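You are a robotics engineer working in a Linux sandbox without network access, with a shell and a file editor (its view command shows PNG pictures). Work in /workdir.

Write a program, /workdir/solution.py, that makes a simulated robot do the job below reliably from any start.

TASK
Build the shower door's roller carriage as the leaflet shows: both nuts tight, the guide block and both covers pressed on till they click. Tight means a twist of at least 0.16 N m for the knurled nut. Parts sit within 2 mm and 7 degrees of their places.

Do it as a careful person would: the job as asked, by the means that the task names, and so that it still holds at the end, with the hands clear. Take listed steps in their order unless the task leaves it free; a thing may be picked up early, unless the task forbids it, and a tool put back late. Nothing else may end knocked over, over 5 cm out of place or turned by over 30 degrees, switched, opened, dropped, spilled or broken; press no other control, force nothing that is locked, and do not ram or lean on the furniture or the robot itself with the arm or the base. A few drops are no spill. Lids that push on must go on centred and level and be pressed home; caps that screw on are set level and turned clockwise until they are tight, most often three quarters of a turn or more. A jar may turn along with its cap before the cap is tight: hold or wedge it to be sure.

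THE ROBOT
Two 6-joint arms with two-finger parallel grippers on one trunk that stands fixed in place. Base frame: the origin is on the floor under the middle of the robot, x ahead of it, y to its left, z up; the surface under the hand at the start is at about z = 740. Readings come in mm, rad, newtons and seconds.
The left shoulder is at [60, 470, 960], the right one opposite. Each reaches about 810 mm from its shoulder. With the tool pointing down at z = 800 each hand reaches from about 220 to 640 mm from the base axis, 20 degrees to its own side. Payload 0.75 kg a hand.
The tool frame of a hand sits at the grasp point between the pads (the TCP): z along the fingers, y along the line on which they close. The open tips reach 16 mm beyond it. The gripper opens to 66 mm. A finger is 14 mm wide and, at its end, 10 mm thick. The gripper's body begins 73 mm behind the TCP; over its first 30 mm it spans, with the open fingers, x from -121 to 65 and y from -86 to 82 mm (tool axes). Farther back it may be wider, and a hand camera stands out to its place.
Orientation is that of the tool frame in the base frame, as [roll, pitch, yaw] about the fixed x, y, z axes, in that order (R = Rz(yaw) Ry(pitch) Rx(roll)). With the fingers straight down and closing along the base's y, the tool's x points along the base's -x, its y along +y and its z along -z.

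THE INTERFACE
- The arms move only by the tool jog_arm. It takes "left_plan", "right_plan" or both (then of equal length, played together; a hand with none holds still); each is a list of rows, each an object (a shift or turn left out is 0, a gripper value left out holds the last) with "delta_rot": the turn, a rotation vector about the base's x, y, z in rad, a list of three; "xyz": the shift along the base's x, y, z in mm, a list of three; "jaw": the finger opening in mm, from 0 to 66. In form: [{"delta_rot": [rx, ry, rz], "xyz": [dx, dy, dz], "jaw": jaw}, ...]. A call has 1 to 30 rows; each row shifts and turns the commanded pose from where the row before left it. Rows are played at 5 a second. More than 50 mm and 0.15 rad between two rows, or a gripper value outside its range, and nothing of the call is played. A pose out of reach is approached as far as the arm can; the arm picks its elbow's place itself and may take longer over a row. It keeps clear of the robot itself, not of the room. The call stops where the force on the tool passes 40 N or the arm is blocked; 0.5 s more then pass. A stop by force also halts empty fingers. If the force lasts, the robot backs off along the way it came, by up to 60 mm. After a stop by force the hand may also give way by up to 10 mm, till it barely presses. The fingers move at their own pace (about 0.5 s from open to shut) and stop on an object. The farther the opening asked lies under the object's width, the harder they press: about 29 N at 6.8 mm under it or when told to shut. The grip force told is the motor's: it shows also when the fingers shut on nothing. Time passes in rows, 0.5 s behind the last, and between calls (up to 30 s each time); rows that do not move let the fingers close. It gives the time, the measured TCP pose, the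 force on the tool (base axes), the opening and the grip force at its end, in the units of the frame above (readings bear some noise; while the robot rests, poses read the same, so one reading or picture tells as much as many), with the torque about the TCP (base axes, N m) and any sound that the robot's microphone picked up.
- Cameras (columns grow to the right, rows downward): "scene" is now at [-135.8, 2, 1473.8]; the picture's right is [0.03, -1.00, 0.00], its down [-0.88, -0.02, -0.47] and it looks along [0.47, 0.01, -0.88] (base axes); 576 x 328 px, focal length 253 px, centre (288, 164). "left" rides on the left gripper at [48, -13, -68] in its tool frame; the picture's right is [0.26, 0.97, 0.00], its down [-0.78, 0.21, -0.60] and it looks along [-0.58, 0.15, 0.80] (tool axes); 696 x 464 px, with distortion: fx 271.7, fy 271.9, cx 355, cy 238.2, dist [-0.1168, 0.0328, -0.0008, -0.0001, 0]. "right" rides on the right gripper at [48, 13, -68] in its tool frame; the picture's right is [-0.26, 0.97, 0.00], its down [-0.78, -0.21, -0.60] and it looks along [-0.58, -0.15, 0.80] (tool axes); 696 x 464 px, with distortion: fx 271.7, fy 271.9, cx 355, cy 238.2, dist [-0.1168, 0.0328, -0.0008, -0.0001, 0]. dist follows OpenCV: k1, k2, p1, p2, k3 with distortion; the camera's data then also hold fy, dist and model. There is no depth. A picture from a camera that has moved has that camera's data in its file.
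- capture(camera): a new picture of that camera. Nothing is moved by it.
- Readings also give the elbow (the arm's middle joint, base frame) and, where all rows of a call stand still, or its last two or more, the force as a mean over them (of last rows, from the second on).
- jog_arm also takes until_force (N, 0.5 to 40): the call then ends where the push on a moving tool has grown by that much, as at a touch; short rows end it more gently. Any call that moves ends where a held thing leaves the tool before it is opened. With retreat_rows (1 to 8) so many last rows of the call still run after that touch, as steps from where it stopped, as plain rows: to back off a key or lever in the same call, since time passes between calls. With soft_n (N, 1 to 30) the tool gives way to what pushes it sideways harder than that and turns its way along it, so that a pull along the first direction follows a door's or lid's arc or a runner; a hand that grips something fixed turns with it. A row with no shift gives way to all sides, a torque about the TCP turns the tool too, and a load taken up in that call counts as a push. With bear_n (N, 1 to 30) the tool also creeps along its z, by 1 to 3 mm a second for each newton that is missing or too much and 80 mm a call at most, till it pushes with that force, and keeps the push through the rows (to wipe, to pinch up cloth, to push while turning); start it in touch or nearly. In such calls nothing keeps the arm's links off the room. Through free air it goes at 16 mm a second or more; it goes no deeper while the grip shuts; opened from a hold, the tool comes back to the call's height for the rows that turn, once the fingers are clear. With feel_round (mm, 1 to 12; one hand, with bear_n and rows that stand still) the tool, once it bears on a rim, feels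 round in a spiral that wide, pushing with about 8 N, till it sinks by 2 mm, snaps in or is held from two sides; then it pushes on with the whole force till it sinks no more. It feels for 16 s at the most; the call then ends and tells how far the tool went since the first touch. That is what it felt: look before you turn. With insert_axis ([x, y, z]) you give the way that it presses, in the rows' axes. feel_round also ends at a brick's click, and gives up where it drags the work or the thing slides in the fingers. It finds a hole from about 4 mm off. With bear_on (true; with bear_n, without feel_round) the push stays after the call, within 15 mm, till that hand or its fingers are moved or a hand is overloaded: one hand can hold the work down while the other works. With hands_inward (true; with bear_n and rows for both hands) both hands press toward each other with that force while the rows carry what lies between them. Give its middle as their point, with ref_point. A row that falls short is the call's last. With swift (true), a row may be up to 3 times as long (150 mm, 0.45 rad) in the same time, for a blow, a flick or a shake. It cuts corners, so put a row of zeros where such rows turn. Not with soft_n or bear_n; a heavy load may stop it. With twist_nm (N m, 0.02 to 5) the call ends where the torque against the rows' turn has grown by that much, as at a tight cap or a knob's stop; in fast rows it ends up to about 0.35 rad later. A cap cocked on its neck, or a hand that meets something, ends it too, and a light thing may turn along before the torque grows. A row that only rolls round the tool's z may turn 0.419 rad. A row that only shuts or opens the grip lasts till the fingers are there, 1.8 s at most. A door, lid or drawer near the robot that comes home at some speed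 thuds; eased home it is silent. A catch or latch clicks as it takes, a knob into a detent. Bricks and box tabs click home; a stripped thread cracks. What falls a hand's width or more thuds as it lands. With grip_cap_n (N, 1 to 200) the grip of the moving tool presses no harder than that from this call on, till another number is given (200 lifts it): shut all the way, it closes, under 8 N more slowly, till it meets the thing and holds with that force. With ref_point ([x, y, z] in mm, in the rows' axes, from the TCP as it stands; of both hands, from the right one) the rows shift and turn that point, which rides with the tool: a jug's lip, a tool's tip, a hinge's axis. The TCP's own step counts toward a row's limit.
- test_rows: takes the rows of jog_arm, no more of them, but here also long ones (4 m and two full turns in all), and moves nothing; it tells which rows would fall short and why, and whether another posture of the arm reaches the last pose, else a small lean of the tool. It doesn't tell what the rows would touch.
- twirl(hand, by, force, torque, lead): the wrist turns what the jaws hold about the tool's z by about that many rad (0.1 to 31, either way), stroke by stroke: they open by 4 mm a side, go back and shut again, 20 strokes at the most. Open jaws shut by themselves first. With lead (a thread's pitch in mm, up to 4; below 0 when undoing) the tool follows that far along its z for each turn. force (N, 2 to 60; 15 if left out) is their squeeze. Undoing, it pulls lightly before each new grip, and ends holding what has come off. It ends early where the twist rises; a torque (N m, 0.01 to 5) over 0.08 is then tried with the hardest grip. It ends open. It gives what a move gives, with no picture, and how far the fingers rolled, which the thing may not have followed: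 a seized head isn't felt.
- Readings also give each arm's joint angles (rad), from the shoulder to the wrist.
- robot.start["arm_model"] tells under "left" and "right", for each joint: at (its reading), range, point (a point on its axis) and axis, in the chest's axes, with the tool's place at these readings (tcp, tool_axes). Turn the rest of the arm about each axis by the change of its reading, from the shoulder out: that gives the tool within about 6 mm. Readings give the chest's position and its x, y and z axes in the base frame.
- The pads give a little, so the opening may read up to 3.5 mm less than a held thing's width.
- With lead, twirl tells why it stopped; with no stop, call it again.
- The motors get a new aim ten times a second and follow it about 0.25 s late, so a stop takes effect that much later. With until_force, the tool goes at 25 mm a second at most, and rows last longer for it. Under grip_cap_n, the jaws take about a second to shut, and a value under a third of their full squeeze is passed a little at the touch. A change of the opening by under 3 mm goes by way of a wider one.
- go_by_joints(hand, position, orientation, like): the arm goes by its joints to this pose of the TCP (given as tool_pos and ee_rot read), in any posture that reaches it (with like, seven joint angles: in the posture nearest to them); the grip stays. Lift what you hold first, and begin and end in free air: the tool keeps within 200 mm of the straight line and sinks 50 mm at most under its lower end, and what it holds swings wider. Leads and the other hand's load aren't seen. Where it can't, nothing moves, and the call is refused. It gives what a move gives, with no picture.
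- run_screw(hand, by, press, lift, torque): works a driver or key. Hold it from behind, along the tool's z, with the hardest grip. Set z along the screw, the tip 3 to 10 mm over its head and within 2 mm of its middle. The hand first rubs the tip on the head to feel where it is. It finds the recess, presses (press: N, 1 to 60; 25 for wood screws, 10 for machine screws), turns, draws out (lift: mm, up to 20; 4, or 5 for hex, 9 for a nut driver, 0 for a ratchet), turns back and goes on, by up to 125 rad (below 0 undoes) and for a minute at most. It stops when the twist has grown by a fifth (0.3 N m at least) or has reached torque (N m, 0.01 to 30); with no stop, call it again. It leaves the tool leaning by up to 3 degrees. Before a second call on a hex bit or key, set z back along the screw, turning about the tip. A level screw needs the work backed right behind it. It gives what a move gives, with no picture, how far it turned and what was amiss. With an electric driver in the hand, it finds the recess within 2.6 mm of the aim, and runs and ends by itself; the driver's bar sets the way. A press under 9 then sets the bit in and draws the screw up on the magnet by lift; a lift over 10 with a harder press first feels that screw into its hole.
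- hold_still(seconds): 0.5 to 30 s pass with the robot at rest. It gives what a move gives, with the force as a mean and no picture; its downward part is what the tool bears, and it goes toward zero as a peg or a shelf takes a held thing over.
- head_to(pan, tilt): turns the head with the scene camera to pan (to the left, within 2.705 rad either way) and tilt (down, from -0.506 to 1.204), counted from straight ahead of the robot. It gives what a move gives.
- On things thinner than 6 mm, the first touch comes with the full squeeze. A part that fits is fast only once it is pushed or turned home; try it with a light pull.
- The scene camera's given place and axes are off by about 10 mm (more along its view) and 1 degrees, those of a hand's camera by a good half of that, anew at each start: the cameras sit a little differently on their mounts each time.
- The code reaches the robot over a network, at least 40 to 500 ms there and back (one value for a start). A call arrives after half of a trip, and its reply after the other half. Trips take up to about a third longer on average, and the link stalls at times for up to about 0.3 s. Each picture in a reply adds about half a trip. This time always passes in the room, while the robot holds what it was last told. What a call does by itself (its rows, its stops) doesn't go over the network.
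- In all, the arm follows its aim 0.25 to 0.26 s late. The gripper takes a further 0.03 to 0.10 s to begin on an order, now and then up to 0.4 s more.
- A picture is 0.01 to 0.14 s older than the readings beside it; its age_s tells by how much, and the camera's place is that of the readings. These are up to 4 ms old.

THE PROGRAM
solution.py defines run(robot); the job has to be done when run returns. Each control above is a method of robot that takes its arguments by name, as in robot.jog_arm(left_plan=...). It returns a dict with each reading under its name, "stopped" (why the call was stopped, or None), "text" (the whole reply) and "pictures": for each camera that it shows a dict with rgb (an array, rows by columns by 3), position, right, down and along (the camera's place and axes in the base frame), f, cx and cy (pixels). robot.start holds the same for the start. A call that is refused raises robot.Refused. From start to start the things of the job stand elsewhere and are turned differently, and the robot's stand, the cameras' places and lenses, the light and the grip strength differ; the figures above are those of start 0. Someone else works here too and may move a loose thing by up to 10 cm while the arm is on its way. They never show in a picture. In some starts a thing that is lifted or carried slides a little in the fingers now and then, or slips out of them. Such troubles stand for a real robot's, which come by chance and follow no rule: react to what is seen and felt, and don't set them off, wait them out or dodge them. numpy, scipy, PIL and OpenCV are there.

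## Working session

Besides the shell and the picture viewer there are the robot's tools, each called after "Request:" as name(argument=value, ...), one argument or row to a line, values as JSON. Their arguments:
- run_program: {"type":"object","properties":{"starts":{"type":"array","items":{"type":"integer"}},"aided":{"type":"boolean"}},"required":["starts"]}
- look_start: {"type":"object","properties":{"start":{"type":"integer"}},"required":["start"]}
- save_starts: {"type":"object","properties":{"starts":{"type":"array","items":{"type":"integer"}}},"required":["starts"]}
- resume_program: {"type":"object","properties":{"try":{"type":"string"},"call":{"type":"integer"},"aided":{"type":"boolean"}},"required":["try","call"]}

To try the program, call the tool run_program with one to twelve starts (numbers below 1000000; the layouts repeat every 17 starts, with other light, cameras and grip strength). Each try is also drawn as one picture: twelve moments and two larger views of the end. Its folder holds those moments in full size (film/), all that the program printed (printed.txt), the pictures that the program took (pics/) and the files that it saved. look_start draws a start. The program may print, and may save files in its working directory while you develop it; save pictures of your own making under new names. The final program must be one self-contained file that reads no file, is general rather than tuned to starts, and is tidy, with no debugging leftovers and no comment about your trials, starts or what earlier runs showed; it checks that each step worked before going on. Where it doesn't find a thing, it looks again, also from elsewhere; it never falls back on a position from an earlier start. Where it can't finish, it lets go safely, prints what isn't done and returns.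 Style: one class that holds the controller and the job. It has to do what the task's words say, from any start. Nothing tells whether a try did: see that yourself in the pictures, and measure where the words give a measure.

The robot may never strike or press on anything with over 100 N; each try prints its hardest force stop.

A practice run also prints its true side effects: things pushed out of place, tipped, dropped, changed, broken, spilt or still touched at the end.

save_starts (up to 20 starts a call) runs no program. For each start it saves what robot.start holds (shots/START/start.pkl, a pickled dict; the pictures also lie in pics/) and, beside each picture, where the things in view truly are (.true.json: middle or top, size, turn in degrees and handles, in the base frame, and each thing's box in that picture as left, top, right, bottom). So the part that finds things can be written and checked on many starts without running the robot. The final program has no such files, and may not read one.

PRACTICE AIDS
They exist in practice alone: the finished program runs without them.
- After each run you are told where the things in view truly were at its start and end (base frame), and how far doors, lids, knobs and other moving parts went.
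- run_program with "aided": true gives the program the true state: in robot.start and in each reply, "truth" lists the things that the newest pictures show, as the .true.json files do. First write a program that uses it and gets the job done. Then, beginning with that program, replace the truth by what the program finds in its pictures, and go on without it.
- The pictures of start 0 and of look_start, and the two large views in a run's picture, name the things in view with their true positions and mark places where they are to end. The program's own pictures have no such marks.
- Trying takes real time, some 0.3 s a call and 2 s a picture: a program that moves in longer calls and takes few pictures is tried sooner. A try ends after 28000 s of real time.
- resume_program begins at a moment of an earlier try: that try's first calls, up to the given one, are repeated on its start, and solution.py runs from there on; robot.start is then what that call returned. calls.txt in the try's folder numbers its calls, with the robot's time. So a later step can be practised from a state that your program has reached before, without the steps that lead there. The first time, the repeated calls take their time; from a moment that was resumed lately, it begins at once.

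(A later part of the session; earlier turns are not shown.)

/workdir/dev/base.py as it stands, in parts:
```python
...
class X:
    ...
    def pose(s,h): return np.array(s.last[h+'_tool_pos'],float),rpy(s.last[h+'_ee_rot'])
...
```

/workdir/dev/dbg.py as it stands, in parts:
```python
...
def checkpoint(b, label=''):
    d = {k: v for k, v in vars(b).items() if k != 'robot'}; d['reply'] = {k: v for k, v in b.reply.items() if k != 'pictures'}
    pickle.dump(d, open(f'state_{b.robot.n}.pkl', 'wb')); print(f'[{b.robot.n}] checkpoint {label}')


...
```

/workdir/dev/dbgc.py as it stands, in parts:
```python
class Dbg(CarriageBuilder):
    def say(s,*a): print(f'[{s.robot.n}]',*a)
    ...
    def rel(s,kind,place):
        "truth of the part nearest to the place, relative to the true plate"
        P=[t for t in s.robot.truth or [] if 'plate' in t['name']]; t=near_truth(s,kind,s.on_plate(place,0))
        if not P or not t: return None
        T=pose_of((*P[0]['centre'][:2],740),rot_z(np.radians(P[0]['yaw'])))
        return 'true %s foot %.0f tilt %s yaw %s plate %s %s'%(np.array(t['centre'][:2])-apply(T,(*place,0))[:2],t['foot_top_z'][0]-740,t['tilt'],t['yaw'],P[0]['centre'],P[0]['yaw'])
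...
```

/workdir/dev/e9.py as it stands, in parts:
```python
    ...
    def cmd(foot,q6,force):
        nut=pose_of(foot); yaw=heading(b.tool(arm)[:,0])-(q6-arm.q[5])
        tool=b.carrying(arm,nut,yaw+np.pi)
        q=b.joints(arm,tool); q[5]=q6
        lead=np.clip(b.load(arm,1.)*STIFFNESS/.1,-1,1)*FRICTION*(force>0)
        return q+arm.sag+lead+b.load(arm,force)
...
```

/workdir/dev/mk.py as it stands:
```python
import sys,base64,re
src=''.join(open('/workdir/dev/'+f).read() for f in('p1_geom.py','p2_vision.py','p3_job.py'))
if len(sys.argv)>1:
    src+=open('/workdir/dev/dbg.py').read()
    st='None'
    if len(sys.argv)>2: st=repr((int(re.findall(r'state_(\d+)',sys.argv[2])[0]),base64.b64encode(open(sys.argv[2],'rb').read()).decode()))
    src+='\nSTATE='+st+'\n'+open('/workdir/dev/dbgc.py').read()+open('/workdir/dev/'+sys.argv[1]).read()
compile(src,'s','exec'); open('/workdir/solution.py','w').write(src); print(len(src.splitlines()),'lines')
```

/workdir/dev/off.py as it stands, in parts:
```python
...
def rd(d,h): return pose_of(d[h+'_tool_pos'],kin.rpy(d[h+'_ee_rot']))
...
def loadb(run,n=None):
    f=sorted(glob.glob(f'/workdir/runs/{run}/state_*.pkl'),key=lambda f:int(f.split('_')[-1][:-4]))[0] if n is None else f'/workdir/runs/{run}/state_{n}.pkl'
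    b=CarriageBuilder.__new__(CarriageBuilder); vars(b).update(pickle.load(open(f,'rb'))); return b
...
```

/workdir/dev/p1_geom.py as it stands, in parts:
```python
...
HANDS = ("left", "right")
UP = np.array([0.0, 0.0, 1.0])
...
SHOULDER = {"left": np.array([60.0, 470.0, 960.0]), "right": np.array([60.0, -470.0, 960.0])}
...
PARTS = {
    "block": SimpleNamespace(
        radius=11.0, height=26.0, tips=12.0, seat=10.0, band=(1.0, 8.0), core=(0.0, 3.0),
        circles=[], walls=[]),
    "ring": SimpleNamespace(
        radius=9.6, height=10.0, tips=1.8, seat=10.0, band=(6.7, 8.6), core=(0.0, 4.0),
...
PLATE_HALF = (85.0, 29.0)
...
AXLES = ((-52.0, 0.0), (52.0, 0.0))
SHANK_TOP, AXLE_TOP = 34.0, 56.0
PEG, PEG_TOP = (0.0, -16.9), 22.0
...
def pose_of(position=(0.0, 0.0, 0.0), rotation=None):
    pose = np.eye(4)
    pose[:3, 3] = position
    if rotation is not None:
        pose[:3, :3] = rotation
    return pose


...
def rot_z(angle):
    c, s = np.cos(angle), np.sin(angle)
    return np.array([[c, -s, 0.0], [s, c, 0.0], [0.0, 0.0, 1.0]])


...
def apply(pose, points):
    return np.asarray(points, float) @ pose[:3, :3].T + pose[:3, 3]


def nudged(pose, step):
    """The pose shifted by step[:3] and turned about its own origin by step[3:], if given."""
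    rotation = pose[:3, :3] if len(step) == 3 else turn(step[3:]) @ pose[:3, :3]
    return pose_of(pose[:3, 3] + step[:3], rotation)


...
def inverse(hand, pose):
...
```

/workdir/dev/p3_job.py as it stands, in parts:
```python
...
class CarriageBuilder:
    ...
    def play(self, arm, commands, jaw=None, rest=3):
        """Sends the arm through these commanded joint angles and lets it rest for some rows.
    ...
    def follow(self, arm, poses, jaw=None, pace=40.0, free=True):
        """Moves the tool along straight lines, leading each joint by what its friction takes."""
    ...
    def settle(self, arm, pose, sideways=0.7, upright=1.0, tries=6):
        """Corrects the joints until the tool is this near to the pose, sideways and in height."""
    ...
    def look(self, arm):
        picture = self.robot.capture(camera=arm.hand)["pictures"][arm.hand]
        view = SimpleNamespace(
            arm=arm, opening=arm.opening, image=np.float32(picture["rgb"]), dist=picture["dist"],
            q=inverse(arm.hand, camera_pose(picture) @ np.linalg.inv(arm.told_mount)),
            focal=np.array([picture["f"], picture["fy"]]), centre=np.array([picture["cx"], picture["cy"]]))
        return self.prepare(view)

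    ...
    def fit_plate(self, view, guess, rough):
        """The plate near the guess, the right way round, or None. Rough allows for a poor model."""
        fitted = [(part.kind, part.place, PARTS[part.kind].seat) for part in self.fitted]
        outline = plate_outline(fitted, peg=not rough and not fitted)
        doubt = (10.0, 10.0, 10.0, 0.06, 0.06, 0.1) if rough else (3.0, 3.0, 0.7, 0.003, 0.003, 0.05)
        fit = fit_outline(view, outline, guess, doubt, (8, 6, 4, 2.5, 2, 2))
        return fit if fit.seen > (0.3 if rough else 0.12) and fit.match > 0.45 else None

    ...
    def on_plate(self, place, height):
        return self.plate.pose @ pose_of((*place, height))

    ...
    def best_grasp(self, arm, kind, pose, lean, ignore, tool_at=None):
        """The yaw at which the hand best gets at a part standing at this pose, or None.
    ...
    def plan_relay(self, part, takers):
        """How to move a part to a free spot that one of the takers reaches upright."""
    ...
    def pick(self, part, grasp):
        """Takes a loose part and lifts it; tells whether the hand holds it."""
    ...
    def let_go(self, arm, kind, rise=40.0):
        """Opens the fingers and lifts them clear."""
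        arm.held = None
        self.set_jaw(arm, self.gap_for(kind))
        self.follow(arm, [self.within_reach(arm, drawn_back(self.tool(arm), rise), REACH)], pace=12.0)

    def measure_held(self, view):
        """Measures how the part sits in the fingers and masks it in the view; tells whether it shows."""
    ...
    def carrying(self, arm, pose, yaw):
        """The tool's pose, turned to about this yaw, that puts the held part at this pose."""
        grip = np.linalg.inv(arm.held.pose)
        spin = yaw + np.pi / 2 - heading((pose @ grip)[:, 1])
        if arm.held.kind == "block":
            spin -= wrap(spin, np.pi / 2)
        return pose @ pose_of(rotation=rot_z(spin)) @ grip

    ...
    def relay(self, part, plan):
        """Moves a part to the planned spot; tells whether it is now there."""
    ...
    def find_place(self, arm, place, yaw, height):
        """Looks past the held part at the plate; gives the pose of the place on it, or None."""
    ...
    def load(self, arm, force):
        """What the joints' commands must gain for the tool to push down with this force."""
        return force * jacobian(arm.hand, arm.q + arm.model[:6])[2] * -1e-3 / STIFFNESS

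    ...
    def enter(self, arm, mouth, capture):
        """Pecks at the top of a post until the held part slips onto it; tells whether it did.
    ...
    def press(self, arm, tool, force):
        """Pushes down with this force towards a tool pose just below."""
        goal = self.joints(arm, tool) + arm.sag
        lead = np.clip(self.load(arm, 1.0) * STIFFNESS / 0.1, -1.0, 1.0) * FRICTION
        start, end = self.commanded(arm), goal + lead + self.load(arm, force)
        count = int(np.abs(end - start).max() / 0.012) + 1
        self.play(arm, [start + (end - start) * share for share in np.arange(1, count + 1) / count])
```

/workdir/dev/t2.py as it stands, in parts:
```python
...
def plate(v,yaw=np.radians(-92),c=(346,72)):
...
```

```bash
cd /workdir/dev
cat > e10.py <<'EOF'
def main(b):
    arm=b.arms[1]; place=AXLES[1]; b.place=place
    b.play(arm,[arm.q+arm.sag]); b.let_go(arm,'nut',70); b.fitted.append(SimpleNamespace(kind='nut',place=place)); b.fit_plate(b.look(arm),b.plate.pose,False)
    kind,top='cover',48; P=PARTS[kind]; seat=b.on_plate(place,P.seat)
    p=min([p for p in b.loose if p.kind==kind and p.evidence>.5],key=lambda p:p.pose[1,3])
    plan=b.plan_relay(p,[arm]); b.say('relay',plan.grasp.arm.hand,plan.grasp.lean,plan.spot[:2,3],b.relay(p,plan))
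    g=b.best_grasp(arm,kind,p.pose,0.,p); b.say('PICK',b.pick(p,g))
    yaw=b.best_grasp(arm,kind,seat,0.,place).yaw
    target=b.find_place(arm,place,yaw,AXLE_TOP+22)
    at=lambda z:b.carrying(arm,nudged(target,z*UP),yaw)
    b.follow(arm,[at(AXLE_TOP+10),at(top+5)],pace=10); b.settle(arm,at(top+5),1.5,2,3)
    v=b.look(arm); b.measure_held(v); b.fit_plate(v,b.plate.pose,False)
    b.T=(target,yaw); checkpoint(b,'hover '+kind)
    if not b.enter(arm,target[:3,3]+top*UP,1.2): return
    for F in (2,4,6,8,10,13):
        b.press(arm,at(P.seat),F)
        if 'snap' in b.reply['text'] or 'click' in b.reply['text']: break
    b.press(arm,at(P.seat),F)
    b.play(arm,[arm.q+arm.sag])
    b.let_go(arm,kind,70); b.fitted.append(SimpleNamespace(kind=kind,place=place)); b.fit_plate(b.look(arm),b.plate.pose,False); b.say(b.rel(kind,place)); checkpoint(b,'after '+kind)
EOF
python3 mk.py e10.py ../runs/019_start0/state_432.pkl
```

```text
1305 lines
```

Request:
resume_program(
  try="019_start0",
  call=432,
  aided=true,
)

```text
start 0: the program ran to its end; ended at 842 s after 42 calls; force stops 0; side effects: dc cover1 is still touched; picture: runs/020_start0/film.png
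truly, at the start (base frame, mm): carriage plate middle [364.0, -115.0, 768.0], turned 159.0 degrees; spacer ring middle [535.0, -78.0, 745.0], turned 0.0 degrees; ball bearing middle [339.0, 60.0, 747.0], turned 34.0 degrees; grooved wheel middle [456.0, 8.0, 749.0], turned 159.0 degrees; spacer ring middle [489.0, -223.0, 745.0], turned 118.0 degrees; ball bearing middle [504.0, -126.0, 747.0], turned -66.0 degrees; grooved wheel middle [379.0, -244.0, 749.0], turned 125.0 degrees; knurled nut middle [473.0, 81.0, 747.0], turned -146.0 degrees; axle cover middle [463.0, 230.0, 750.0], turned -49.0 degrees; knurled nut middle [449.0, -333.0, 747.0], turned -120.0 degrees; axle cover middle [476.0, 139.0, 750.0], turned 166.0 degrees; guide block middle [359.0, -394.0, 753.0], turned -46.0 degrees
truly, at the end (base frame, mm): carriage plate middle [362.0, -121.0, 768.0], turned 162.0 degrees; grooved wheel middle [456.0, 8.0, 749.0], turned 159.0 degrees; ball bearing middle [504.0, -126.0, 747.0], turned -66.0 degrees; grooved wheel middle [312.0, -106.0, 768.0], turned 118.0 degrees; knurled nut middle [473.0, 81.0, 747.0], turned -146.0 degrees; axle cover middle [463.0, 230.0, 750.0], turned -49.0 degrees; knurled nut middle [312.0, -106.0, 781.0], turned 141.0 degrees; axle cover middle [341.0, -80.0, 832.0], turned 129.0 degrees; guide block middle [367.0, -105.0, 763.0], turned -18.0 degrees; leaflet middle [761.0, 26.0, 873.0], turned -80.0 degrees
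[436] plate None
[439] spot cover True m0.77 s1.00 [ 0.33  0.03 -0.01] z -0.0 in tool [-2.23  0.32 53.13]
[442] settle True 2 [ 1.64 -0.77 -1.98] -> [-0.58  0.55 -2.29 -0.04  0.1   0.12]
[444] spot cover True m0.50 s1.00 [0.28 0.37 0.  ] z -0.0 in tool [ 8.74  0.72 24.12]
[450] settle False 6 [ 3.1  -4.11  0.86] -> [ 0.4   1.27  0.46  0.24  0.02 -0.12]
[454] held cover True [ 3.   -0.21 23.39] [ 0.49  1.06  0.11 -0.14  0.57  0.04] w 34.1
[455] settle True 0 [ 0.84 -1.41  1.03] -> [ 0.84 -1.41  1.03 -0.33 -0.09 -0.2 ]
[458] relay left 0.0 [348.   0.] True
[461] spot cover True m0.88 s1.00 [-0.32  0.59 -0.01] z -0.0 in tool [-6.17  0.75 51.01]
[462] settle True 0 [ 0.74  0.27 -2.05] -> [ 0.74  0.27 -2.05 -0.12  0.23 -0.06]
[464] spot cover True m0.81 s1.00 [-0.26 -0.11  0.  ] z -0.0 in tool [ 2.59  0.27 22.1 ]
[470] settle False 6 [ 0.58 -0.03 -1.15] -> [ 2.68  1.87  3.03  0.41 -0.23 -0.16]
[472] PICK True
[474] held cover True [ 5.43 -0.59 25.78] [-0.6  -2.19  0.09 -0.    0.56 -0.01] w 34.2
[474] plate None
Traceback (most recent call last):
  File "solution.py", line 1248, in run
    main(b)
    ~~~~^^^
  File "solution.py", line 1296, in main
    b.follow(arm,[at(AXLE_TOP+10),at(top+5)],pace=10); b.settle(arm,at(top+5),1.5,2,3)
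                  ~~^^^^^^^^^^^^^
  File "solution.py", line 1295, in <lambda>
    at=lambda z:b.carrying(arm,nudged(target,z*UP),yaw)
                               ~~~~~~^^^^^^^^^^^^^
  File "solution.py", line 145, in nudged
    rotation = pose[:3, :3] if len(step) == 3 else turn(step[3:]) @ pose[:3, :3]
               ~~~~^^^^^^^^
TypeError: 'NoneType' object is not subscriptable
calls 474 cpu 2
```

```bash
cd /workdir; cat runs/020_start0/printed.txt | cut -c1-220; sed -n '433p;$p' runs/020_start0/calls.txt
```

```text
[436] plate None
[439] spot cover True m0.77 s1.00 [ 0.33  0.03 -0.01] z -0.0 in tool [-2.23  0.32 53.13]
[442] settle True 2 [ 1.64 -0.77 -1.98] -> [-0.58  0.55 -2.29 -0.04  0.1   0.12]
[444] spot cover True m0.50 s1.00 [0.28 0.37 0.  ] z -0.0 in tool [ 8.74  0.72 24.12]
[450] settle False 6 [ 3.1  -4.11  0.86] -> [ 0.4   1.27  0.46  0.24  0.02 -0.12]
[454] held cover True [ 3.   -0.21 23.39] [ 0.49  1.06  0.11 -0.14  0.57  0.04] w 34.1
[455] settle True 0 [ 0.84 -1.41  1.03] -> [ 0.84 -1.41  1.03 -0.33 -0.09 -0.2 ]
[458] relay left 0.0 [348.   0.] True
[461] spot cover True m0.88 s1.00 [-0.32  0.59 -0.01] z -0.0 in tool [-6.17  0.75 51.01]
[462] settle True 0 [ 0.74  0.27 -2.05] -> [ 0.74  0.27 -2.05 -0.12  0.23 -0.06]
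[464] spot cover True m0.81 s1.00 [-0.26 -0.11  0.  ] z -0.0 in tool [ 2.59  0.27 22.1 ]
[470] settle False 6 [ 0.58 -0.03 -1.15] -> [ 2.68  1.87  3.03  0.41 -0.23 -0.16]
[472] PICK True
[474] held cover True [ 5.43 -0.59 25.78] [-0.6  -2.19  0.09 -0.    0.56 -0.01] w 34.2
[474] plate None
Traceback (most recent call last):
  File "solution.py", line 1248, in run
    main(b)
    ~~~~^^^
  File "solution.py", line 1296, in main
    b.follow(arm,[at(AXLE_TOP+10),at(top+5)],pace=10); b.settle(arm,at(top+5),1.5,2,3)
                  ~~^^^^^^^^^^^^^
  File "solution.py", line 1295, in <lambda>
    at=lambda z:b.carrying(arm,nudged(target,z*UP),yaw)
                               ~~~~~~^^^^^^^^^^^^^
  File "solution.py", line 145, in nudged
    rotation = pose[:3, :3] if len(step) == 3 else turn(step[3:]) @ pose[:3, :3]
               ~~~~^^^^^^^^
TypeError: 'NoneType' object is not subscriptable
calls 474 cpu 2
433 771.0 s jog_arm
474 841.7 s capture
```

```bash
cd /workdir; cat > /tmp/t.py <<'EOF'
exec(open('/workdir/dev/off.py').read())
log=pickle.load(open('/workdir/runs/020_start0/log.pkl','rb'))
b=loadb('019_start0',432); cmd={a.hand:a.command for a in b.arms}
for d in log:
    if d['call']!='jog_arm': print(d['n'],d['call']); continue
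    for h in HANDS:
        if h+'_plan' in d['args']:
            for r in d['args'][h+'_plan']: cmd[h]=nudged(cmd[h],np.r_[r.get('xyz',[0,0,0]),r.get('delta_rot',[0,0,0])])
            u=inverse(h,cmd[h]); q=inverse(h,rd(d,h))
            print(d['n'],h,len(d['args'][h+'_plan']),'t %.1f'%d['clock'],'q',np.round(q*1000).astype(int),'gap',np.round((u-q)*1000).astype(int),d[h+'_tool_pos'],d[h+'_contact_force'],d[h+'_width'])
EOF
export OMP_NUM_THREADS=1; python3 /tmp/t.py; python3 -c "
import cv2,numpy as np
ims=[cv2.resize(cv2.imread('/workdir/runs/020_start0/'+f),None,fx=.6,fy=.6,interpolation=cv2.INTER_AREA) for f in ('v436_plate.jpg','v474_plate.jpg','v444_spot.jpg','v474_held.jpg')]
cv2.imwrite('/tmp/a.png',np.vstack([np.hstack(ims[:2]),np.hstack(ims[2:])]))"
```

```text
433 right 4 t 771.0 q [  976   531  1724    16   837 -2406] gap [ -1 -25  -3   0  -3   0] [308.0, -99.2, 799.2] [2.9, 7.6, -0.3] 26.8
434 right 3 t 772.3 q [  971   531  1723    17   838 -2411] gap [  3 -24  -3   0  -3   5] [309.6, -100.2, 799.4] [0.7, 3.2, -1.4] 42.7
435 right 10 t 774.9 q [  967   402  1663    13  1022 -2409] gap [ -1 -42  -9   4   4   3] [312.2, -100.1, 871.0] [-0.9, 0.0, -6.2] 42.7
436 capture
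437 right 30 t 782.8 q [ 175 -241 2019    8 1305  166] gap [ -1 -31  -6  -2  -2   7] [347.1, -417.6, 1004.4] [1.3, 0.6, -7.2] 42.7
438 left 15 t 786.4 q [-657  830 1166  -42 1174   44] gap [  0   3 -20   1  -1   4] [474.4, 140.6, 794.5] [-4.5, 4.0, 3.1] 66.0
439 capture
440 left 6 t 788.3 q [-653  866 1144  -45 1147   46] gap [  4  -5 -11  -2 -11   2] [480.5, 137.7, 781.5] [-10.5, 8.1, 3.7] 51.0
441 left 4 t 789.7 q [-652  865 1149  -48 1134   42] gap [  2 -44  -1   1  -4  -3] [481.8, 137.4, 780.6] [12.4, -9.6, -4.4] 51.0
442 left 4 t 791.0 q [-653  856 1166  -48 1134   40] gap [ -1 -44  -7   1   5   0] [478.3, 139.0, 781.2] [13.9, -9.0, -4.1] 51.0
443 left 7 t 793.0 q [-655  897 1142  -46 1106   36] gap [ 0 -9 -5 -1 -9  4] [482.4, 134.9, 765.3] [-10.8, 8.3, 2.5] 51.0
444 capture
445 left 4 t 794.5 q [-654  896 1157  -47 1097   38] gap [  4 -47   0  -1  -4   7] [480.5, 137.5, 761.8] [12.8, -10.1, -5.0] 51.0
446 left 4 t 795.9 q [-653  886 1170  -47 1097   39] gap [  4 -44  -7  -1   3   7] [478.5, 139.3, 763.6] [13.5, -10.4, -4.9] 51.0
447 left 4 t 797.2 q [-654  887 1152  -44 1101   37] gap [  4  -8 -13  -3   4   8] [482.8, 136.2, 768.1] [-11.5, 8.1, 2.0] 51.0
448 left 4 t 798.6 q [-653  886 1159  -44 1101   39] gap [  4  -8 -10  -3   4   7] [481.3, 137.8, 766.6] [-3.8, 2.5, 2.1] 51.0
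449 left 4 t 800.0 q [-651  888 1162  -49 1103   43] gap [ 2 -8 -8  1  3  3] [480.2, 139.0, 765.1] [-2.1, 1.7, 2.2] 51.0
450 left 4 t 801.3 q [-652  887 1163  -43 1106   43] gap [-2 -7 -7  1 -1  3] [479.6, 140.2, 764.9] [-10.6, 7.9, 3.0] 51.0
451 left 3 t 802.7 q [-653  888 1163  -41 1106   41] gap [-1 -8 -7 -2 -1  4] [479.6, 140.1, 764.7] [7.7, -4.7, 6.5] 34.1
452 left 7 t 804.6 q [-653  838 1144  -42 1160   39] gap [  0 -47 -15  -3   1   6] [482.5, 136.9, 796.3] [-0.5, 0.8, -6.6] 34.1
453 left 11 t 807.5 q [-995  896 1029  -46 1221   41] gap [ -1   0 -17   1   1   4] [353.3, 2.0, 796.8] [-6.9, 11.7, 2.1] 34.1
454 capture
455 left 7 t 809.6 q [-995  935 1044  -45 1161   43] gap [ -1  -3 -10   7  -1   3] [353.8, 2.0, 770.9] [0.5, -2.2, 3.8] 34.1
456 left 6 t 811.4 q [-996  944 1048  -43 1148   43] gap [  0   0 -10   5   1   3] [353.7, 2.1, 765.1] [3.2, -5.0, 8.0] 34.1
457 left 3 t 813.1 q [-996  943 1055  -44 1140   42] gap [  0   1 -18   5   9   3] [353.2, 2.4, 763.9] [5.2, -8.2, -0.5] 50.7
458 left 8 t 815.3 q [-996  884 1025  -37 1228   41] gap [  0 -53  -4  -2  -6   5] [355.1, 1.3, 804.5] [-0.5, 0.7, -6.0] 50.7
459 left 18 t 819.5 q [-143 -251 2006  -46 1355 -128] gap [  1 -19  -8   0  12   0] [340.7, 420.6, 1011.0] [9.9, -2.1, 0.9] 50.7
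460 right 17 t 823.5 q [1025  887 1068    7 1161   -9] gap [  5  -3 -19  -2   0   3] [346.1, 4.2, 791.1] [-6.2, -10.7, 2.7] 65.9
461 capture
462 right 5 t 825.2 q [1026  921 1039   10 1137   -5] gap [  6  -9 -10  -4  -9  10] [349.7, 11.3, 780.4] [-4.3, -7.4, 3.4] 50.6
463 right 7 t 827.2 q [1027  951 1044    7 1102   -3] gap [  4 -12   7  -1 -12   9] [349.3, 10.9, 762.3] [1.1, 0.8, 3.7] 50.6
464 capture
465 right 4 t 828.7 q [1027  949 1053    7 1093   -3] gap [  5 -47   7  -1 -10   9] [349.1, 10.5, 761.1] [5.5, 9.8, -3.2] 50.6
466 right 4 t 830.1 q [1027  948 1053    7 1093   -3] gap [  6 -51   8  -1 -10   9] [349.0, 10.5, 761.4] [8.1, 13.3, -5.8] 50.6
467 right 4 t 831.5 q [1027  947 1054    7 1093   -4] gap [  7 -54   7  -1 -10  10] [348.8, 10.5, 761.6] [6.7, 8.1, -5.5] 50.6
468 right 4 t 832.8 q [1028  940 1059    9 1089   -3] gap [  6 -50   3  -2  -5   9] [348.5, 11.6, 764.4] [6.9, 11.8, -5.8] 50.6
469 right 4 t 834.2 q [1029  944 1042   10 1102   -3] gap [  6 -13  -1  -3 -10   9] [349.2, 13.6, 767.1] [-10.0, -16.3, 2.6] 50.6
470 right 4 t 835.5 q [1025  944 1043    7 1098   -3] gap [  1 -13   9  -4 -12   8] [351.4, 12.8, 766.6] [-1.6, -2.0, 3.0] 50.6
471 right 3 t 836.9 q [1025  945 1043    7 1098   -3] gap [  2 -14   9  -4 -13   9] [351.6, 12.5, 766.3] [0.6, 3.1, 5.5] 34.2
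472 right 7 t 838.9 q [1025  897 1044    6 1152   -4] gap [  7 -51   0  -2   0  10] [350.3, 10.4, 792.3] [6.4, 10.9, -5.7] 34.2
473 right 11 t 841.6 q [ 956  553 1491    6 1032  235] gap [  3 -44   1  -2  -7  10] [340.9, -70.0, 847.8] [8.7, 13.1, -1.4] 34.2
474 capture
```

View /tmp/a.png

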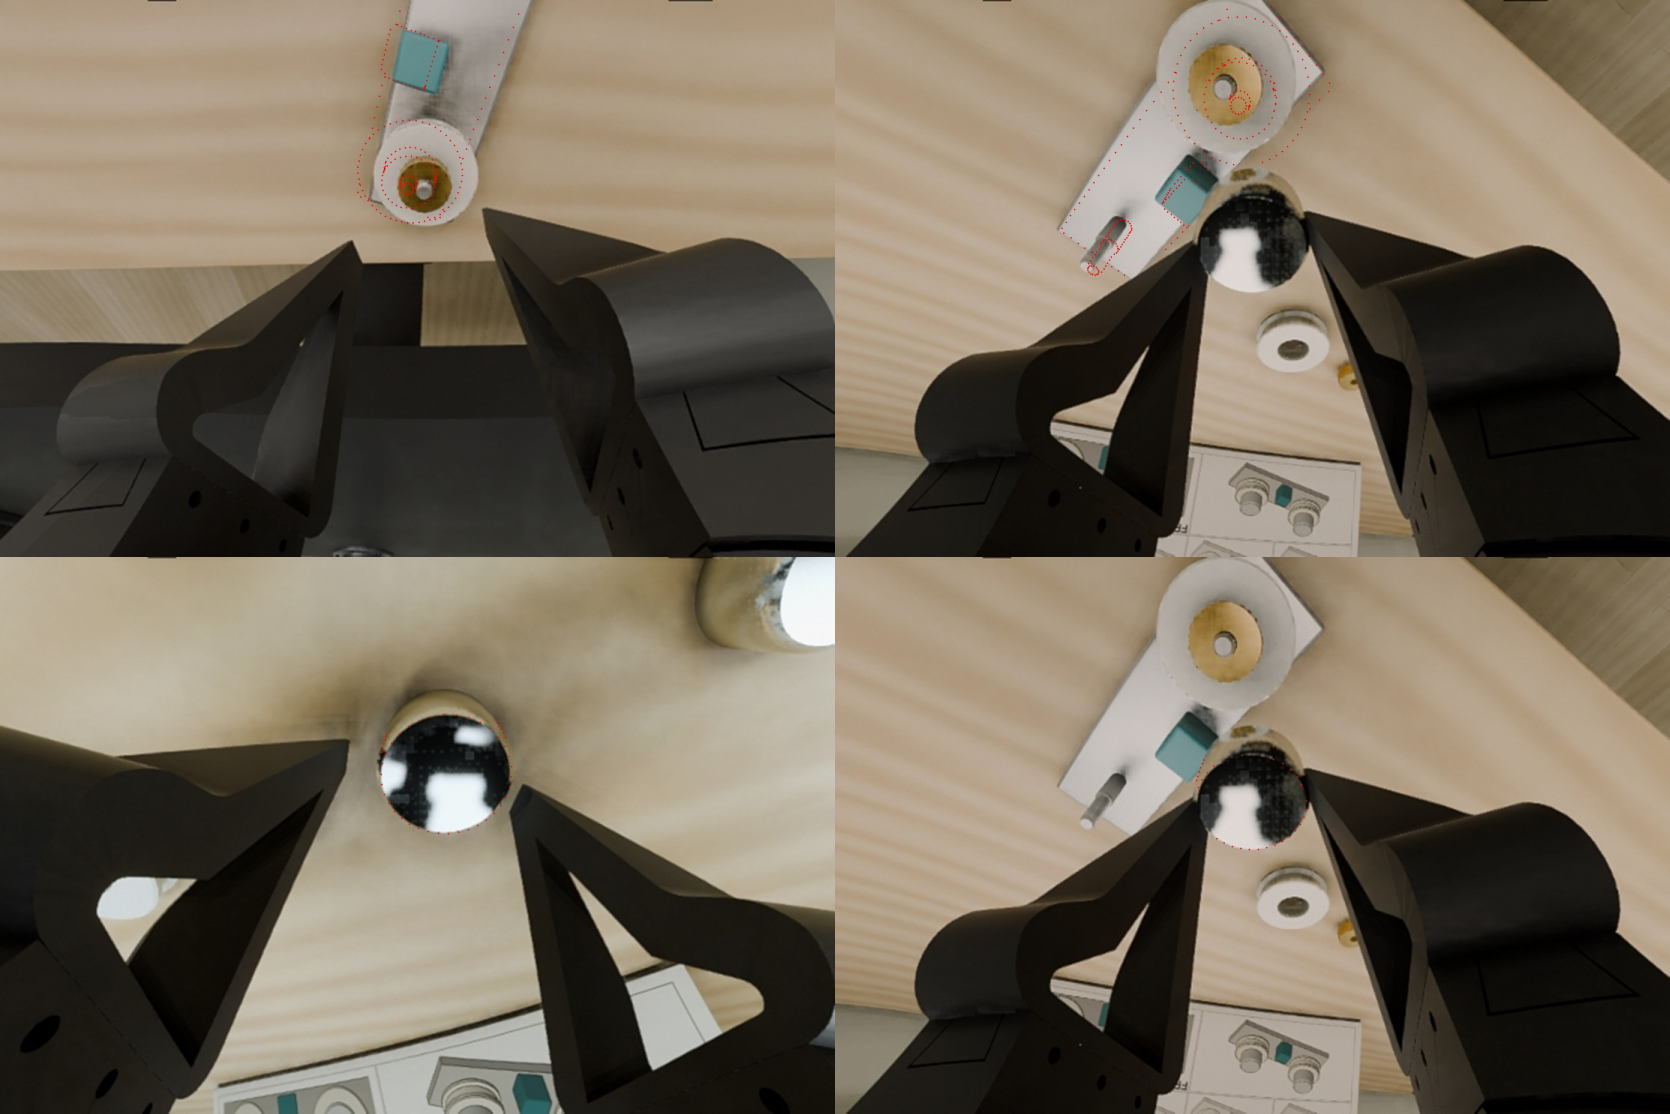

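```bash
cd /workdir; cat > /tmp/t.py <<'EOF'
exec(open('/workdir/dev/off.py').read())
for r in sorted(glob.glob('/workdir/runs/*/log.pkl')):
    log=pickle.load(open(r,'rb'))
    try: g=[(d[h+'_grip_force'],d[h+'_width']) for d in log for h in HANDS if isinstance(d,dict) and h+'_grip_force' in d and d[h+'_grip_force']>3]
    except Exception as e: print(r,e); continue
    if g: print(r.split('/')[-2],np.percentile(np.array(g)[:,0],[5,50,95]),len(g))
for s in range(17):
    T=json.load(open(f'/workdir/shots/{s}/pics/000_scene.true.json'))['things']
    seen={}
    for c in('scene','left','right'):
        for t in json.load(open(f'/workdir/shots/{s}/pics/000_{c}.true.json'))['things']: seen[(t['name'],tuple(t['centre']))]=t
    T=list(seen.values()); P=[t for t in T if 'plate' in t['name']][0]; M=pose_of((*P['centre'][:2],740),rot_z(np.radians(P['yaw'])))
    parts=[t for t in T if t is not P and 'leaflet' not in t['name']]
    loc=apply(np.linalg.inv(M),[t['centre'] for t in parts]); rad=np.array([t['size'][0]/2 for t in parts])
    gap=np.linalg.norm(np.maximum(np.abs(loc[:,:2])-PLATE_HALF,0),axis=1)-rad
    C=np.array([t['centre'][:2] for t in parts]); D=np.linalg.norm(C[:,None]-C,axis=-1)-rad[:,None]-rad+np.eye(len(C))*999
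    pl=apply(M,[(*a,0) for a in AXLES+(PEG,)])
    d=np.array([[np.linalg.norm(p[:2]-SHOULDER[h][:2]) for h in HANDS] for p in pl]).astype(int)
    print(s,len(parts),P['centre'][:2],P['yaw'],'gap plate %.0f parts %.0f'%(gap.min(),D.min()),'x',pl[:,0].astype(int),d.tolist())
EOF
export OMP_NUM_THREADS=1; python3 /tmp/t.py
```

```text
008_start1 [25.5 25.9 26.3] 32
008_start3 [19.95 20.3  20.89] 32
008_start8 [17.5  17.8  18.14] 32
009_start0 [25.6  25.6  25.69] 3
009_start10 [29.03 29.3  29.57] 3
011_start10 [27.9 29.3 32.1] 62
014_start0 [25.5  25.7  26.34] 13
015_start0 [25.2  25.7  26.17] 34
016_start0 [24.6 25.9 28. ] 61
017_start0 [28.32 28.9  29.05] 12
018_start0 [25.92 26.4  27.7 ] 45
019_start0 [25.66 26.9  28.8 ] 173
020_start0 [25.68 26.4  27.68] 9
0 11 [364.0, -115.0] 159.0 gap plate 36 parts 27 x [412 315 370] [[699, 487], [621, 452], [648, 483]]
1 11 [346.0, 72.0] -92.0 gap plate 31 parts 29 x [347 344 329] [[450, 660], [532, 566], [479, 605]]
2 11 [396.0, -48.0] 8.0 gap plate 40 parts 27 x [344 447 398] [[597, 502], [641, 578], [632, 527]]
3 11 [289.0, 36.0] 87.0 gap plate 47 parts 30 x [286 291 305] [[536, 507], [446, 604], [499, 561]]
4 10 [288.0, 65.0] -87.0 gap plate 25 parts 32 x [285 290 271] [[418, 628], [511, 535], [457, 574]]
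5 11 [462.0, 74.0] -86.0 gap plate 47 parts 30 x [458 465 445] [[526, 716], [604, 637], [553, 665]]
6 11 [321.0, 155.0] 107.0 gap plate 52 parts 29 x [336 305 337] [[457, 638], [361, 718], [415, 688]]
7 11 [458.0, 111.0] 170.0 gap plate 26 parts 22 x [509 406 460] [[580, 727], [492, 684], [527, 719]]
8 11 [475.0, 91.0] 177.0 gap plate 45 parts 37 x [526 423 475] [[603, 727], [522, 670], [551, 711]]
9 11 [365.0, -19.0] 10.0 gap plate 33 parts 24 x [313 416 367] [[558, 509], [597, 581], [592, 532]]
10 10 [256.0, 27.0] -93.0 gap plate 58 parts 34 x [258 253 239] [[438, 583], [531, 485], [477, 529]]
11 11 [389.0, -6.0] -91.0 gap plate 25 parts 33 x [389 388 372] [[537, 612], [621, 526], [568, 559]]
12 11 [285.0, -6.0] 122.0 gap plate 38 parts 26 x [312 257 299] [[578, 490], [474, 545], [524, 530]]
13 11 [414.0, 7.0] -167.0 gap plate 44 parts 30 x [464 363 410] [[606, 634], [563, 555], [567, 605]]
14 11 [305.0, -88.0] -171.0 gap plate 48 parts 26 x [356 253 302] [[624, 489], [598, 421], [593, 466]]
15 10 [402.0, 48.0] -97.0 gap plate 48 parts 31 x [408 395 385] [[508, 667], [580, 574], [531, 613]]
16 11 [343.0, 42.0] 100.0 gap plate 36 parts 39 x [352 333 359] [[561, 545], [465, 626], [520, 595]]
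```

```bash
cd /workdir; cat > /tmp/t.py <<'EOF'
import pickle
log=pickle.load(open('/workdir/runs/016_start0/log.pkl','rb'))
for d in log:
    if 'snap' in d['text']: print({k:v for k,v in d.items() if k not in('truth','args')}); break
EOF
python3 /tmp/t.py; grep -n "" runs/016_start0/printed.txt | cut -c1-190 | sed -n 1,100p
```

```text
{'stopped': None, 'text': "clock: 187.8\nleft_tool_pos: [337.6, 420.2, 1015.2]\nleft_ee_rot: [-3.093, 0.011, 3.136]\nleft_contact_force: [2.0, 0.0, -0.5]\nleft_mean force: [0.91, -0.37, -0.16]\nleft_moment: [0.01, 0.01, 0.0]\nleft_width: 66.0\nleft_grip_force: 0.0\nleft_joint angles: [0.145, -0.253, 0.0, 1.993, 0.047, 1.384, 0.129]\nleft_elbow: [41.6, 470.5, 1265.1]\nright_tool_pos: [367.6, -90.8, 777.4]\nright_ee_rot: [-3.131, 0.042, -1.934]\nright_contact_force: [5.5, 7.5, 11.3]\nright_mean force: [6.96, 8.4, 9.98]\nright_moment: [-0.26, 0.1, 0.02]\nright_width: 21.3\nright_grip_force: 25.2\nright_joint angles: [0.888, 0.689, 0.0, 1.51, 0.003, 0.899, -0.321]\nright_elbow: [207.2, -285.5, 1151.0]\nright joints allow a turn about the tool's z of: [3.316, -2.618]\nchest position: [-0.1, 0.1, 960.2]\nchest axes: [[1.0, 0.0, 0.0], [0.0, 1.0, -0.0002], [0.0, 0.0002, 1.0]]\nhead pan, tilt: [0.026, 1.084]\nheard: snap", 'clock': 187.8, 'left_tool_pos': [337.6, 420.2, 1015.2], 'left_ee_rot': [-3.093, 0.011, 3.136], 'left_contact_force': [2.0, 0.0, -0.5], 'left_mean force': [0.91, -0.37, -0.16], 'left_moment': [0.01, 0.01, 0.0], 'left_width': 66.0, 'left_grip_force': 0.0, 'left_joint angles': [0.145, -0.253, 0.0, 1.993, 0.047, 1.384, 0.129], 'left_elbow': [41.6, 470.5, 1265.1], 'right_tool_pos': [367.6, -90.8, 777.4], 'right_ee_rot': [-3.131, 0.042, -1.934], 'right_contact_force': [5.5, 7.5, 11.3], 'right_mean force': [6.96, 8.4, 9.98], 'right_moment':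 [-0.26, 0.1, 0.02], 'right_width': 21.3, 'right_grip_force': 25.2, 'right_joint angles': [0.888, 0.689, 0.0, 1.51, 0.003, 0.899, -0.321], 'right_elbow': [207.2, -285.5, 1151.0], "right joints allow a turn about the tool's z of": [3.316, -2.618], 'chest position': [-0.1, 0.1, 960.2], 'chest axes': [[1.0, 0.0, 0.0], [0.0, 1.0, -0.0002], [0.0, 0.0002, 1.0]], 'head pan, tilt': [0.026, 1.084], 'heard': 'snap', 'n': 121, 'call': 'jog_arm', 'tag': ''}
1:[102] checkpoint hover block
2:[103]   ease 4.0 miss [-0.85  0.16 -0.86] off [-0.85  0.16 -1.36] F [-2.1, -2.9, 13.2] true [-1.84 -2.22] foot 22 tilt 1 yaw -20.0 plate [364.0, -115.0, 768.0] 159.0
3:[104]   ease 0.0 miss [-0.71 -0.   -0.47] off [-0.21 -0.    3.53] F [0.0, -0.6, -6.7] 
4:[105]   ease 4.0 miss [ 0.   0.8 -0.9] off [ 0.5  0.8 -1.4] F [-1.5, -1.4, 14.0] true [-0.84 -2.22] foot 22 tilt 1 yaw -20.0 plate [364.0, -115.0, 768.0] 159.0
5:[106]   ease 0.0 miss [-1.6  -1.13 -1.32] off [-1.6  -2.13  2.68] F [0.6, 0.7, -7.1] 
6:[107]   ease 0.0 miss [-1.1  -0.36 -0.35] off [-1.1  -1.36  3.65] F [2.9, 2.2, -4.5] 
7:[108]   ease 0.0 miss [-0.9   0.46 -0.28] off [-0.9  -0.54  3.72] F [0.6, 1.0, -1.6] 
8:[109]   ease 4.0 miss [ 0.25  1.17 -0.7 ] off [ 0.25  0.17 -1.2 ] F [-3.4, -5.8, 12.0] true [-0.84 -2.22] foot 21 tilt 1 yaw -20.0 plate [364.0, -115.0, 768.0] 159.0
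9:[110]   ease 0.0 miss [-0.95 -0.66 -0.38] off [-1.2  -2.16  3.62] F [-0.2, -1.0, -5.9] 
10:[111]   ease 0.0 miss [-0.06  1.33 -0.49] off [-0.31 -0.17  3.51] F [3.3, 4.8, -1.5] 
11:[112]   ease 0.0 miss [-0.4   0.53 -0.54] off [-0.65 -0.97  3.46] F [1.4, 0.8, -2.9] 
12:[113]   ease 4.0 miss [ 0.29  0.57 -0.62] off [ 0.04 -0.93 -1.12] F [-3.7, -5.2, 13.3] true [-1.84 -3.22] foot 21 tilt 2 yaw -20.0 plate [364.0, -115.0, 768.0] 159.0
13:[114]   ease 0.0 miss [ 0.27  0.4  -0.29] off [-0.73 -1.35  3.71] F [4.3, 5.2, -6.3] 
14:[115]   ease 4.0 miss [-0.23  0.67 -0.68] off [-1.23 -1.08 -1.18] F [-2.8, -6.3, 12.0] true [-2.84 -3.22] foot 21 tilt 2 yaw -20.0 plate [364.0, -115.0, 768.0] 159.0
15:[116]   ease 0.0 miss [1.11 1.57 1.84] off [1.36 3.57 5.84] F [8.0, 9.7, -5.0] 
16:[117]   ease 0.0 miss [-1.65 -0.4  -2.1 ] off [-1.4  1.6  1.9] F [-5.7, -7.8, 1.3] 
17:[118]   ease 0.0 miss [-2.04 -0.81 -0.73] off [-1.79  1.19  3.27] F [-0.4, -2.3, -5.8] 
18:[119]   ease 4.0 miss [ 0.35  0.32 -4.92] off [ 0.6   2.32 -5.42] F [4.3, 4.1, 4.3] true [-0.84 -0.22] foot 17 tilt 2 yaw -21.0 plate [364.0, -115.0, 768.0] 159.0
19:[119] enter True 17
20:[120]   press 2 off [  0.26   2.28 -11.73] F [3.6, 4.3, 5.2] w 21.1 true [-0.84 -0.22] foot 11 tilt 0 yaw -21.0 plate [364.0, -115.0, 768.0] 159.0
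21:[121] heard: snap
22:[121]   press 4 off [  1.16   2.34 -12.86] F [5.5, 7.5, 11.3] w 21.3 true [ 0.43 -0.32] foot 10 tilt 0 yaw -21.0 plate [364.0, -115.0, 768.0] 160.0
23:[122]   press 7 off [  1.06   2.34 -12.96] F [7.4, 8.4, 16.8] w 21.3 true [-0.57 -0.32] foot 10 tilt 0 yaw -21.0 plate [364.0, -115.0, 768.0] 160.0
24:[123]   press 10 off [  1.07   2.3  -13.18] F [4.9, 4.7, 23.6] w 21.3 true [-0.57 -0.32] foot 10 tilt 0 yaw -20.0 plate [364.0, -115.0, 768.0] 160.0
25:[124]   press 13 off [  0.96   2.35 -13.27] F [4.9, 8.4, 28.6] w 21.3 true [-0.57 -0.32] foot 10 tilt 0 yaw -20.0 plate [364.0, -115.0, 768.0] 160.0
26:[125]   press 16 off [  0.47   2.35 -13.67] F [5.5, 7.1, 34.7] w 21.3 true [-0.57 -0.32] foot 10 tilt 0 yaw -21.0 plate [364.0, -115.0, 768.0] 160.0
27:[126] STOPPED stopped in row 5 (right hand): the force on the tool passed its limit at 40 N (the readings are from after the stop); the commanded pose is now the measured one
28:[127]   press 20 off [  0.89   1.94 -13.17] F [0.1, -0.6, 8.1] w 21.2 true [-0.57 -0.32] foot 10 tilt 0 yaw -21.0 plate [364.0, -115.0, 768.0] 160.0
29:[131] plate ('m0.74 s1.00', array([-0.51, -0.58,  0.21,  0.01, -0.21,  0.1 ]))
30:[131] true [-0.84 -0.22] foot 10 tilt 0 yaw -21.0 plate [364.0, -115.0, 768.0] 159.0
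31:[131] checkpoint after block
32:[133] spot ring True m0.78 s1.00 [-1.65  0.89  2.62] z 2.6 in tool [ 4.46 -0.56 47.13]
33:[134] settle True 0 [ 0.65 -0.22  0.48] -> [ 0.65 -0.22  0.48 -0.   -0.01 -0.19]
34:[136] spot ring True m0.69 s1.00 [-0.47 -0.37 -0.19] z 2.4 in tool [ 2.6  -0.28 18.2 ]
35:[136] settle True 0 [-0.01  0.27  0.67] -> [-0.01  0.27  0.67  0.07  0.03  0.11]
36:[138] PICK ring True
37:[140] held ring True [ 2.57  0.03 17.95] [-0.64  0.65  0.    0.15 -0.2  -0.01] w 18.7
38:[140] plate ('m0.63 s1.00', array([ 0.35,  0.13, -0.78,  0.62, -0.38, -0.27]))
39:[141] settle True 0 [ 0.85  0.03 -0.69] -> [ 0.85  0.03 -0.69  0.32  0.02 -0.23]
40:[141] checkpoint hover ring
41:[142]   ease 4.0 miss [-1.83 -1.99 -7.75] off [-1.83 -1.99 -8.25] F [1.6, 1.2, 3.5] true [-1.45 -1.64] foot 44 tilt 1 yaw 144.0 plate [364.0, -115.0, 768.0] 159.0
42:[142] enter True 1
43:[143]   press 2 off [ -1.6   -3.18 -17.53] F [2.2, 3.8, 4.3] w 18.7 true [-0.45 -3.64] foot 35 tilt 1 yaw 144.0 plate [364.0, -115.0, 768.0] 159.0
44:[144]   press 2 off [ -1.65  -1.91 -25.39] F [1.4, 3.7, 4.5] w 18.7 true [-0.45 -1.64] foot 27 tilt 1 yaw 145.0 plate [364.0, -115.0, 768.0] 159.0
45:[145]   press 2 off [ -1.62  -1.94 -32.89] F [2.5, 4.2, 4.7] w 18.7 true [-0.45 -1.64] foot 20 tilt 1 yaw 145.0 plate [364.0, -115.0, 768.0] 159.0
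46:[146]   press 2 off [ -1.75  -1.94 -41.1 ] F [2.3, 4.0, 4.2] w 18.7 true [-0.45 -1.64] foot 12 tilt 1 yaw 145.0 plate [364.0, -115.0, 768.0] 159.0
47:[147]   press 2 off [ -1.44  -1.8  -43.12] F [1.7, 3.9, 17.0] w 18.7 true [-0.45 -1.64] foot 10 tilt 0 yaw 145.0 plate [364.0, -115.0, 768.0] 159.0
48:[148]   press 4 off [ -1.26  -1.71 -44.01] F [2.7, 3.9, 19.3] w 18.7 true [-0.45 -1.64] foot 10 tilt 0 yaw 145.0 plate [364.0, -115.0, 768.0] 159.0
49:[152] plate ('m0.63 s0.80', array([-0.02, -0.72, -0.11,  0.15, -0.53,  0.09]))
50:[152] true [-0.45 -1.64] foot 10 tilt 0 yaw 145.0 plate [364.0, -115.0, 768.0] 159.0
51:[152] checkpoint after ring
52:[154] spot bearing True m0.83 s1.00 [ 0.12  0.52 -0.19] z -0.2 in tool [ 8.63 -0.15 48.36]
53:[155] settle True 0 [-1.2  -0.81 -1.57] -> [-1.2  -0.81 -1.57 -0.51  0.32 -0.05]
54:[157] spot bearing True m0.80 s1.00 [ 0.03  0.22 -0.07] z -0.3 in tool [ 1.45 -2.39 22.45]
55:[159] settle True 2 [1.46 1.96 3.88] -> [ 0.04 -0.24 -0.41  0.03 -0.05  0.01]
56:[161] PICK bearing True
57:[163] held bearing True [ 3.33 -0.44 18.53] [ 0.3  -0.48 -0.06  0.07 -0.05 -0.  ] w 28.2
58:[163] plate ('m0.60 s0.90', array([-0.69, -0.84,  0.37,  0.05,  0.03,  0.26]))
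59:[166] settle True 2 [-0.42  0.37  2.37] -> [-0.92  0.31 -0.4  -0.28 -0.06  0.11]
60:[166] checkpoint hover bearing
61:[167]   ease 0.0 miss [ 0.42 -0.46  0.8 ] off [ 0.42 -0.46  4.8 ] F [-1.3, -1.8, 1.9] 
62:[168]   ease 4.0 miss [-1.18 -0.62 -5.5 ] off [-1.18 -0.62 -6.  ] F [1.3, 1.9, 5.0] true [-1.45 -2.64] foot 50 tilt 0 yaw 162.0 plate [364.0, -115.0, 768.0] 159.0
63:[168] enter True 2
64:[169]   press 2 off [ -1.31  -0.61 -14.07] F [2.7, 3.8, 2.8] w 28.1 true [-2.45 -2.64] foot 42 tilt 0 yaw 162.0 plate [364.0, -115.0, 768.0] 159.0
65:[170]   press 2 off [ -1.07  -0.73 -22.44] F [1.0, 3.4, 3.7] w 28.1 true [-2.45 -2.64] foot 34 tilt 0 yaw 162.0 plate [364.0, -115.0, 768.0] 159.0
66:[171]   press 2 off [ -0.07  -0.13 -29.62] F [2.0, 3.0, 4.0] w 28.1 true [-1.45 -1.64] foot 27 tilt 0 yaw 162.0 plate [364.0, -115.0, 768.0] 159.0
67:[172]   press 2 off [ -0.09  -0.03 -36.52] F [3.4, 3.4, 6.6] w 28.1 true [-1.45 -1.64] foot 20 tilt 0 yaw 162.0 plate [364.0, -115.0, 768.0] 159.0
68:[173]   press 4 off [ -0.09  -0.03 -36.72] F [2.6, 4.0, 12.5] w 28.1 true [-1.45 -1.64] foot 20 tilt 0 yaw 162.0 plate [364.0, -115.0, 768.0] 159.0
69:[177] plate ('m0.74 s0.72', array([ 0.26,  0.59,  1.15,  0.21, -0.58,  0.77]))
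70:[177] true [-1.45 -1.64] foot 20 tilt 0 yaw 162.0 plate [364.0, -115.0, 768.0] 159.0
71:[177] checkpoint after bearing
72:[179] spot wheel True m0.78 s1.00 [-0.26 -0.11  0.21] z 0.2 in tool [ 4.28  0.79 59.06]
73:[181] settle True 1 [0.68 2.36 0.81] -> [ 0.55  0.98 -0.08  0.07 -0.17  0.2 ]
74:[183] spot wheel True m0.69 s0.96 [-0.48 -0.01 -0.07] z 0.1 in tool [ 1.99  0.72 19.07]
75:[185] settle True 2 [ 0.13 -0.85  0.98] -> [-0.02  0.11 -0.1  -0.1  -0.16 -0.36]
76:[187] PICK wheel True
77:[189] held wheel True [ 2.58 -0.08 17.66] [ 0.09  0.11 -0.08  0.27 -0.62  0.04] w 55.3
78:[189] plate ('m0.65 s0.54', array([ 0.22,  1.17,  1.05,  0.25, -0.25,  0.91]))
79:[190] settle True 0 [-1.    0.43 -1.18] -> [-1.    0.43 -1.18  0.15  0.27 -0.27]
80:[190] checkpoint hover wheel
81:[191]   ease 0.0 miss [ 0.25 -0.41 -0.18] off [ 0.25 -0.41  3.82] F [-1.2, -1.4, -1.3] 
82:[192]   ease 4.0 miss [-1.08 -0.84 -6.98] off [-1.08 -0.84 -7.48] F [2.2, 4.4, 4.3] true [-1.45 -2.64] foot 27 tilt 1 yaw 116.0 plate [364.0, -115.0, 768.0] 159.0
83:[192] enter True 2
84:[193]   press 2 off [ -1.31  -0.84 -16.18] F [1.6, 2.8, 8.3] w 55.3 true [-1.14 -0.79] foot 18 tilt 1 yaw 116.0 plate [364.0, -115.0, 768.0] 160.0
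85:[194]   press 4 off [ -1.01  -0.67 -16.41] F [3.5, 5.7, 15.0] w 55.3 true [-1.14 -0.79] foot 18 tilt 1 yaw 116.0 plate [364.0, -115.0, 768.0] 160.0
86:[198] plate ('m0.55 s0.93', array([ 0.2 , -0.89,  0.06,  0.25, -0.6 , -0.9 ]))
87:[198] true [-1.45 -1.64] foot 19 tilt 0 yaw 116.0 plate [364.0, -115.0, 768.0] 159.0
88:[198] checkpoint after wheel
89:calls 198 cpu 2
```

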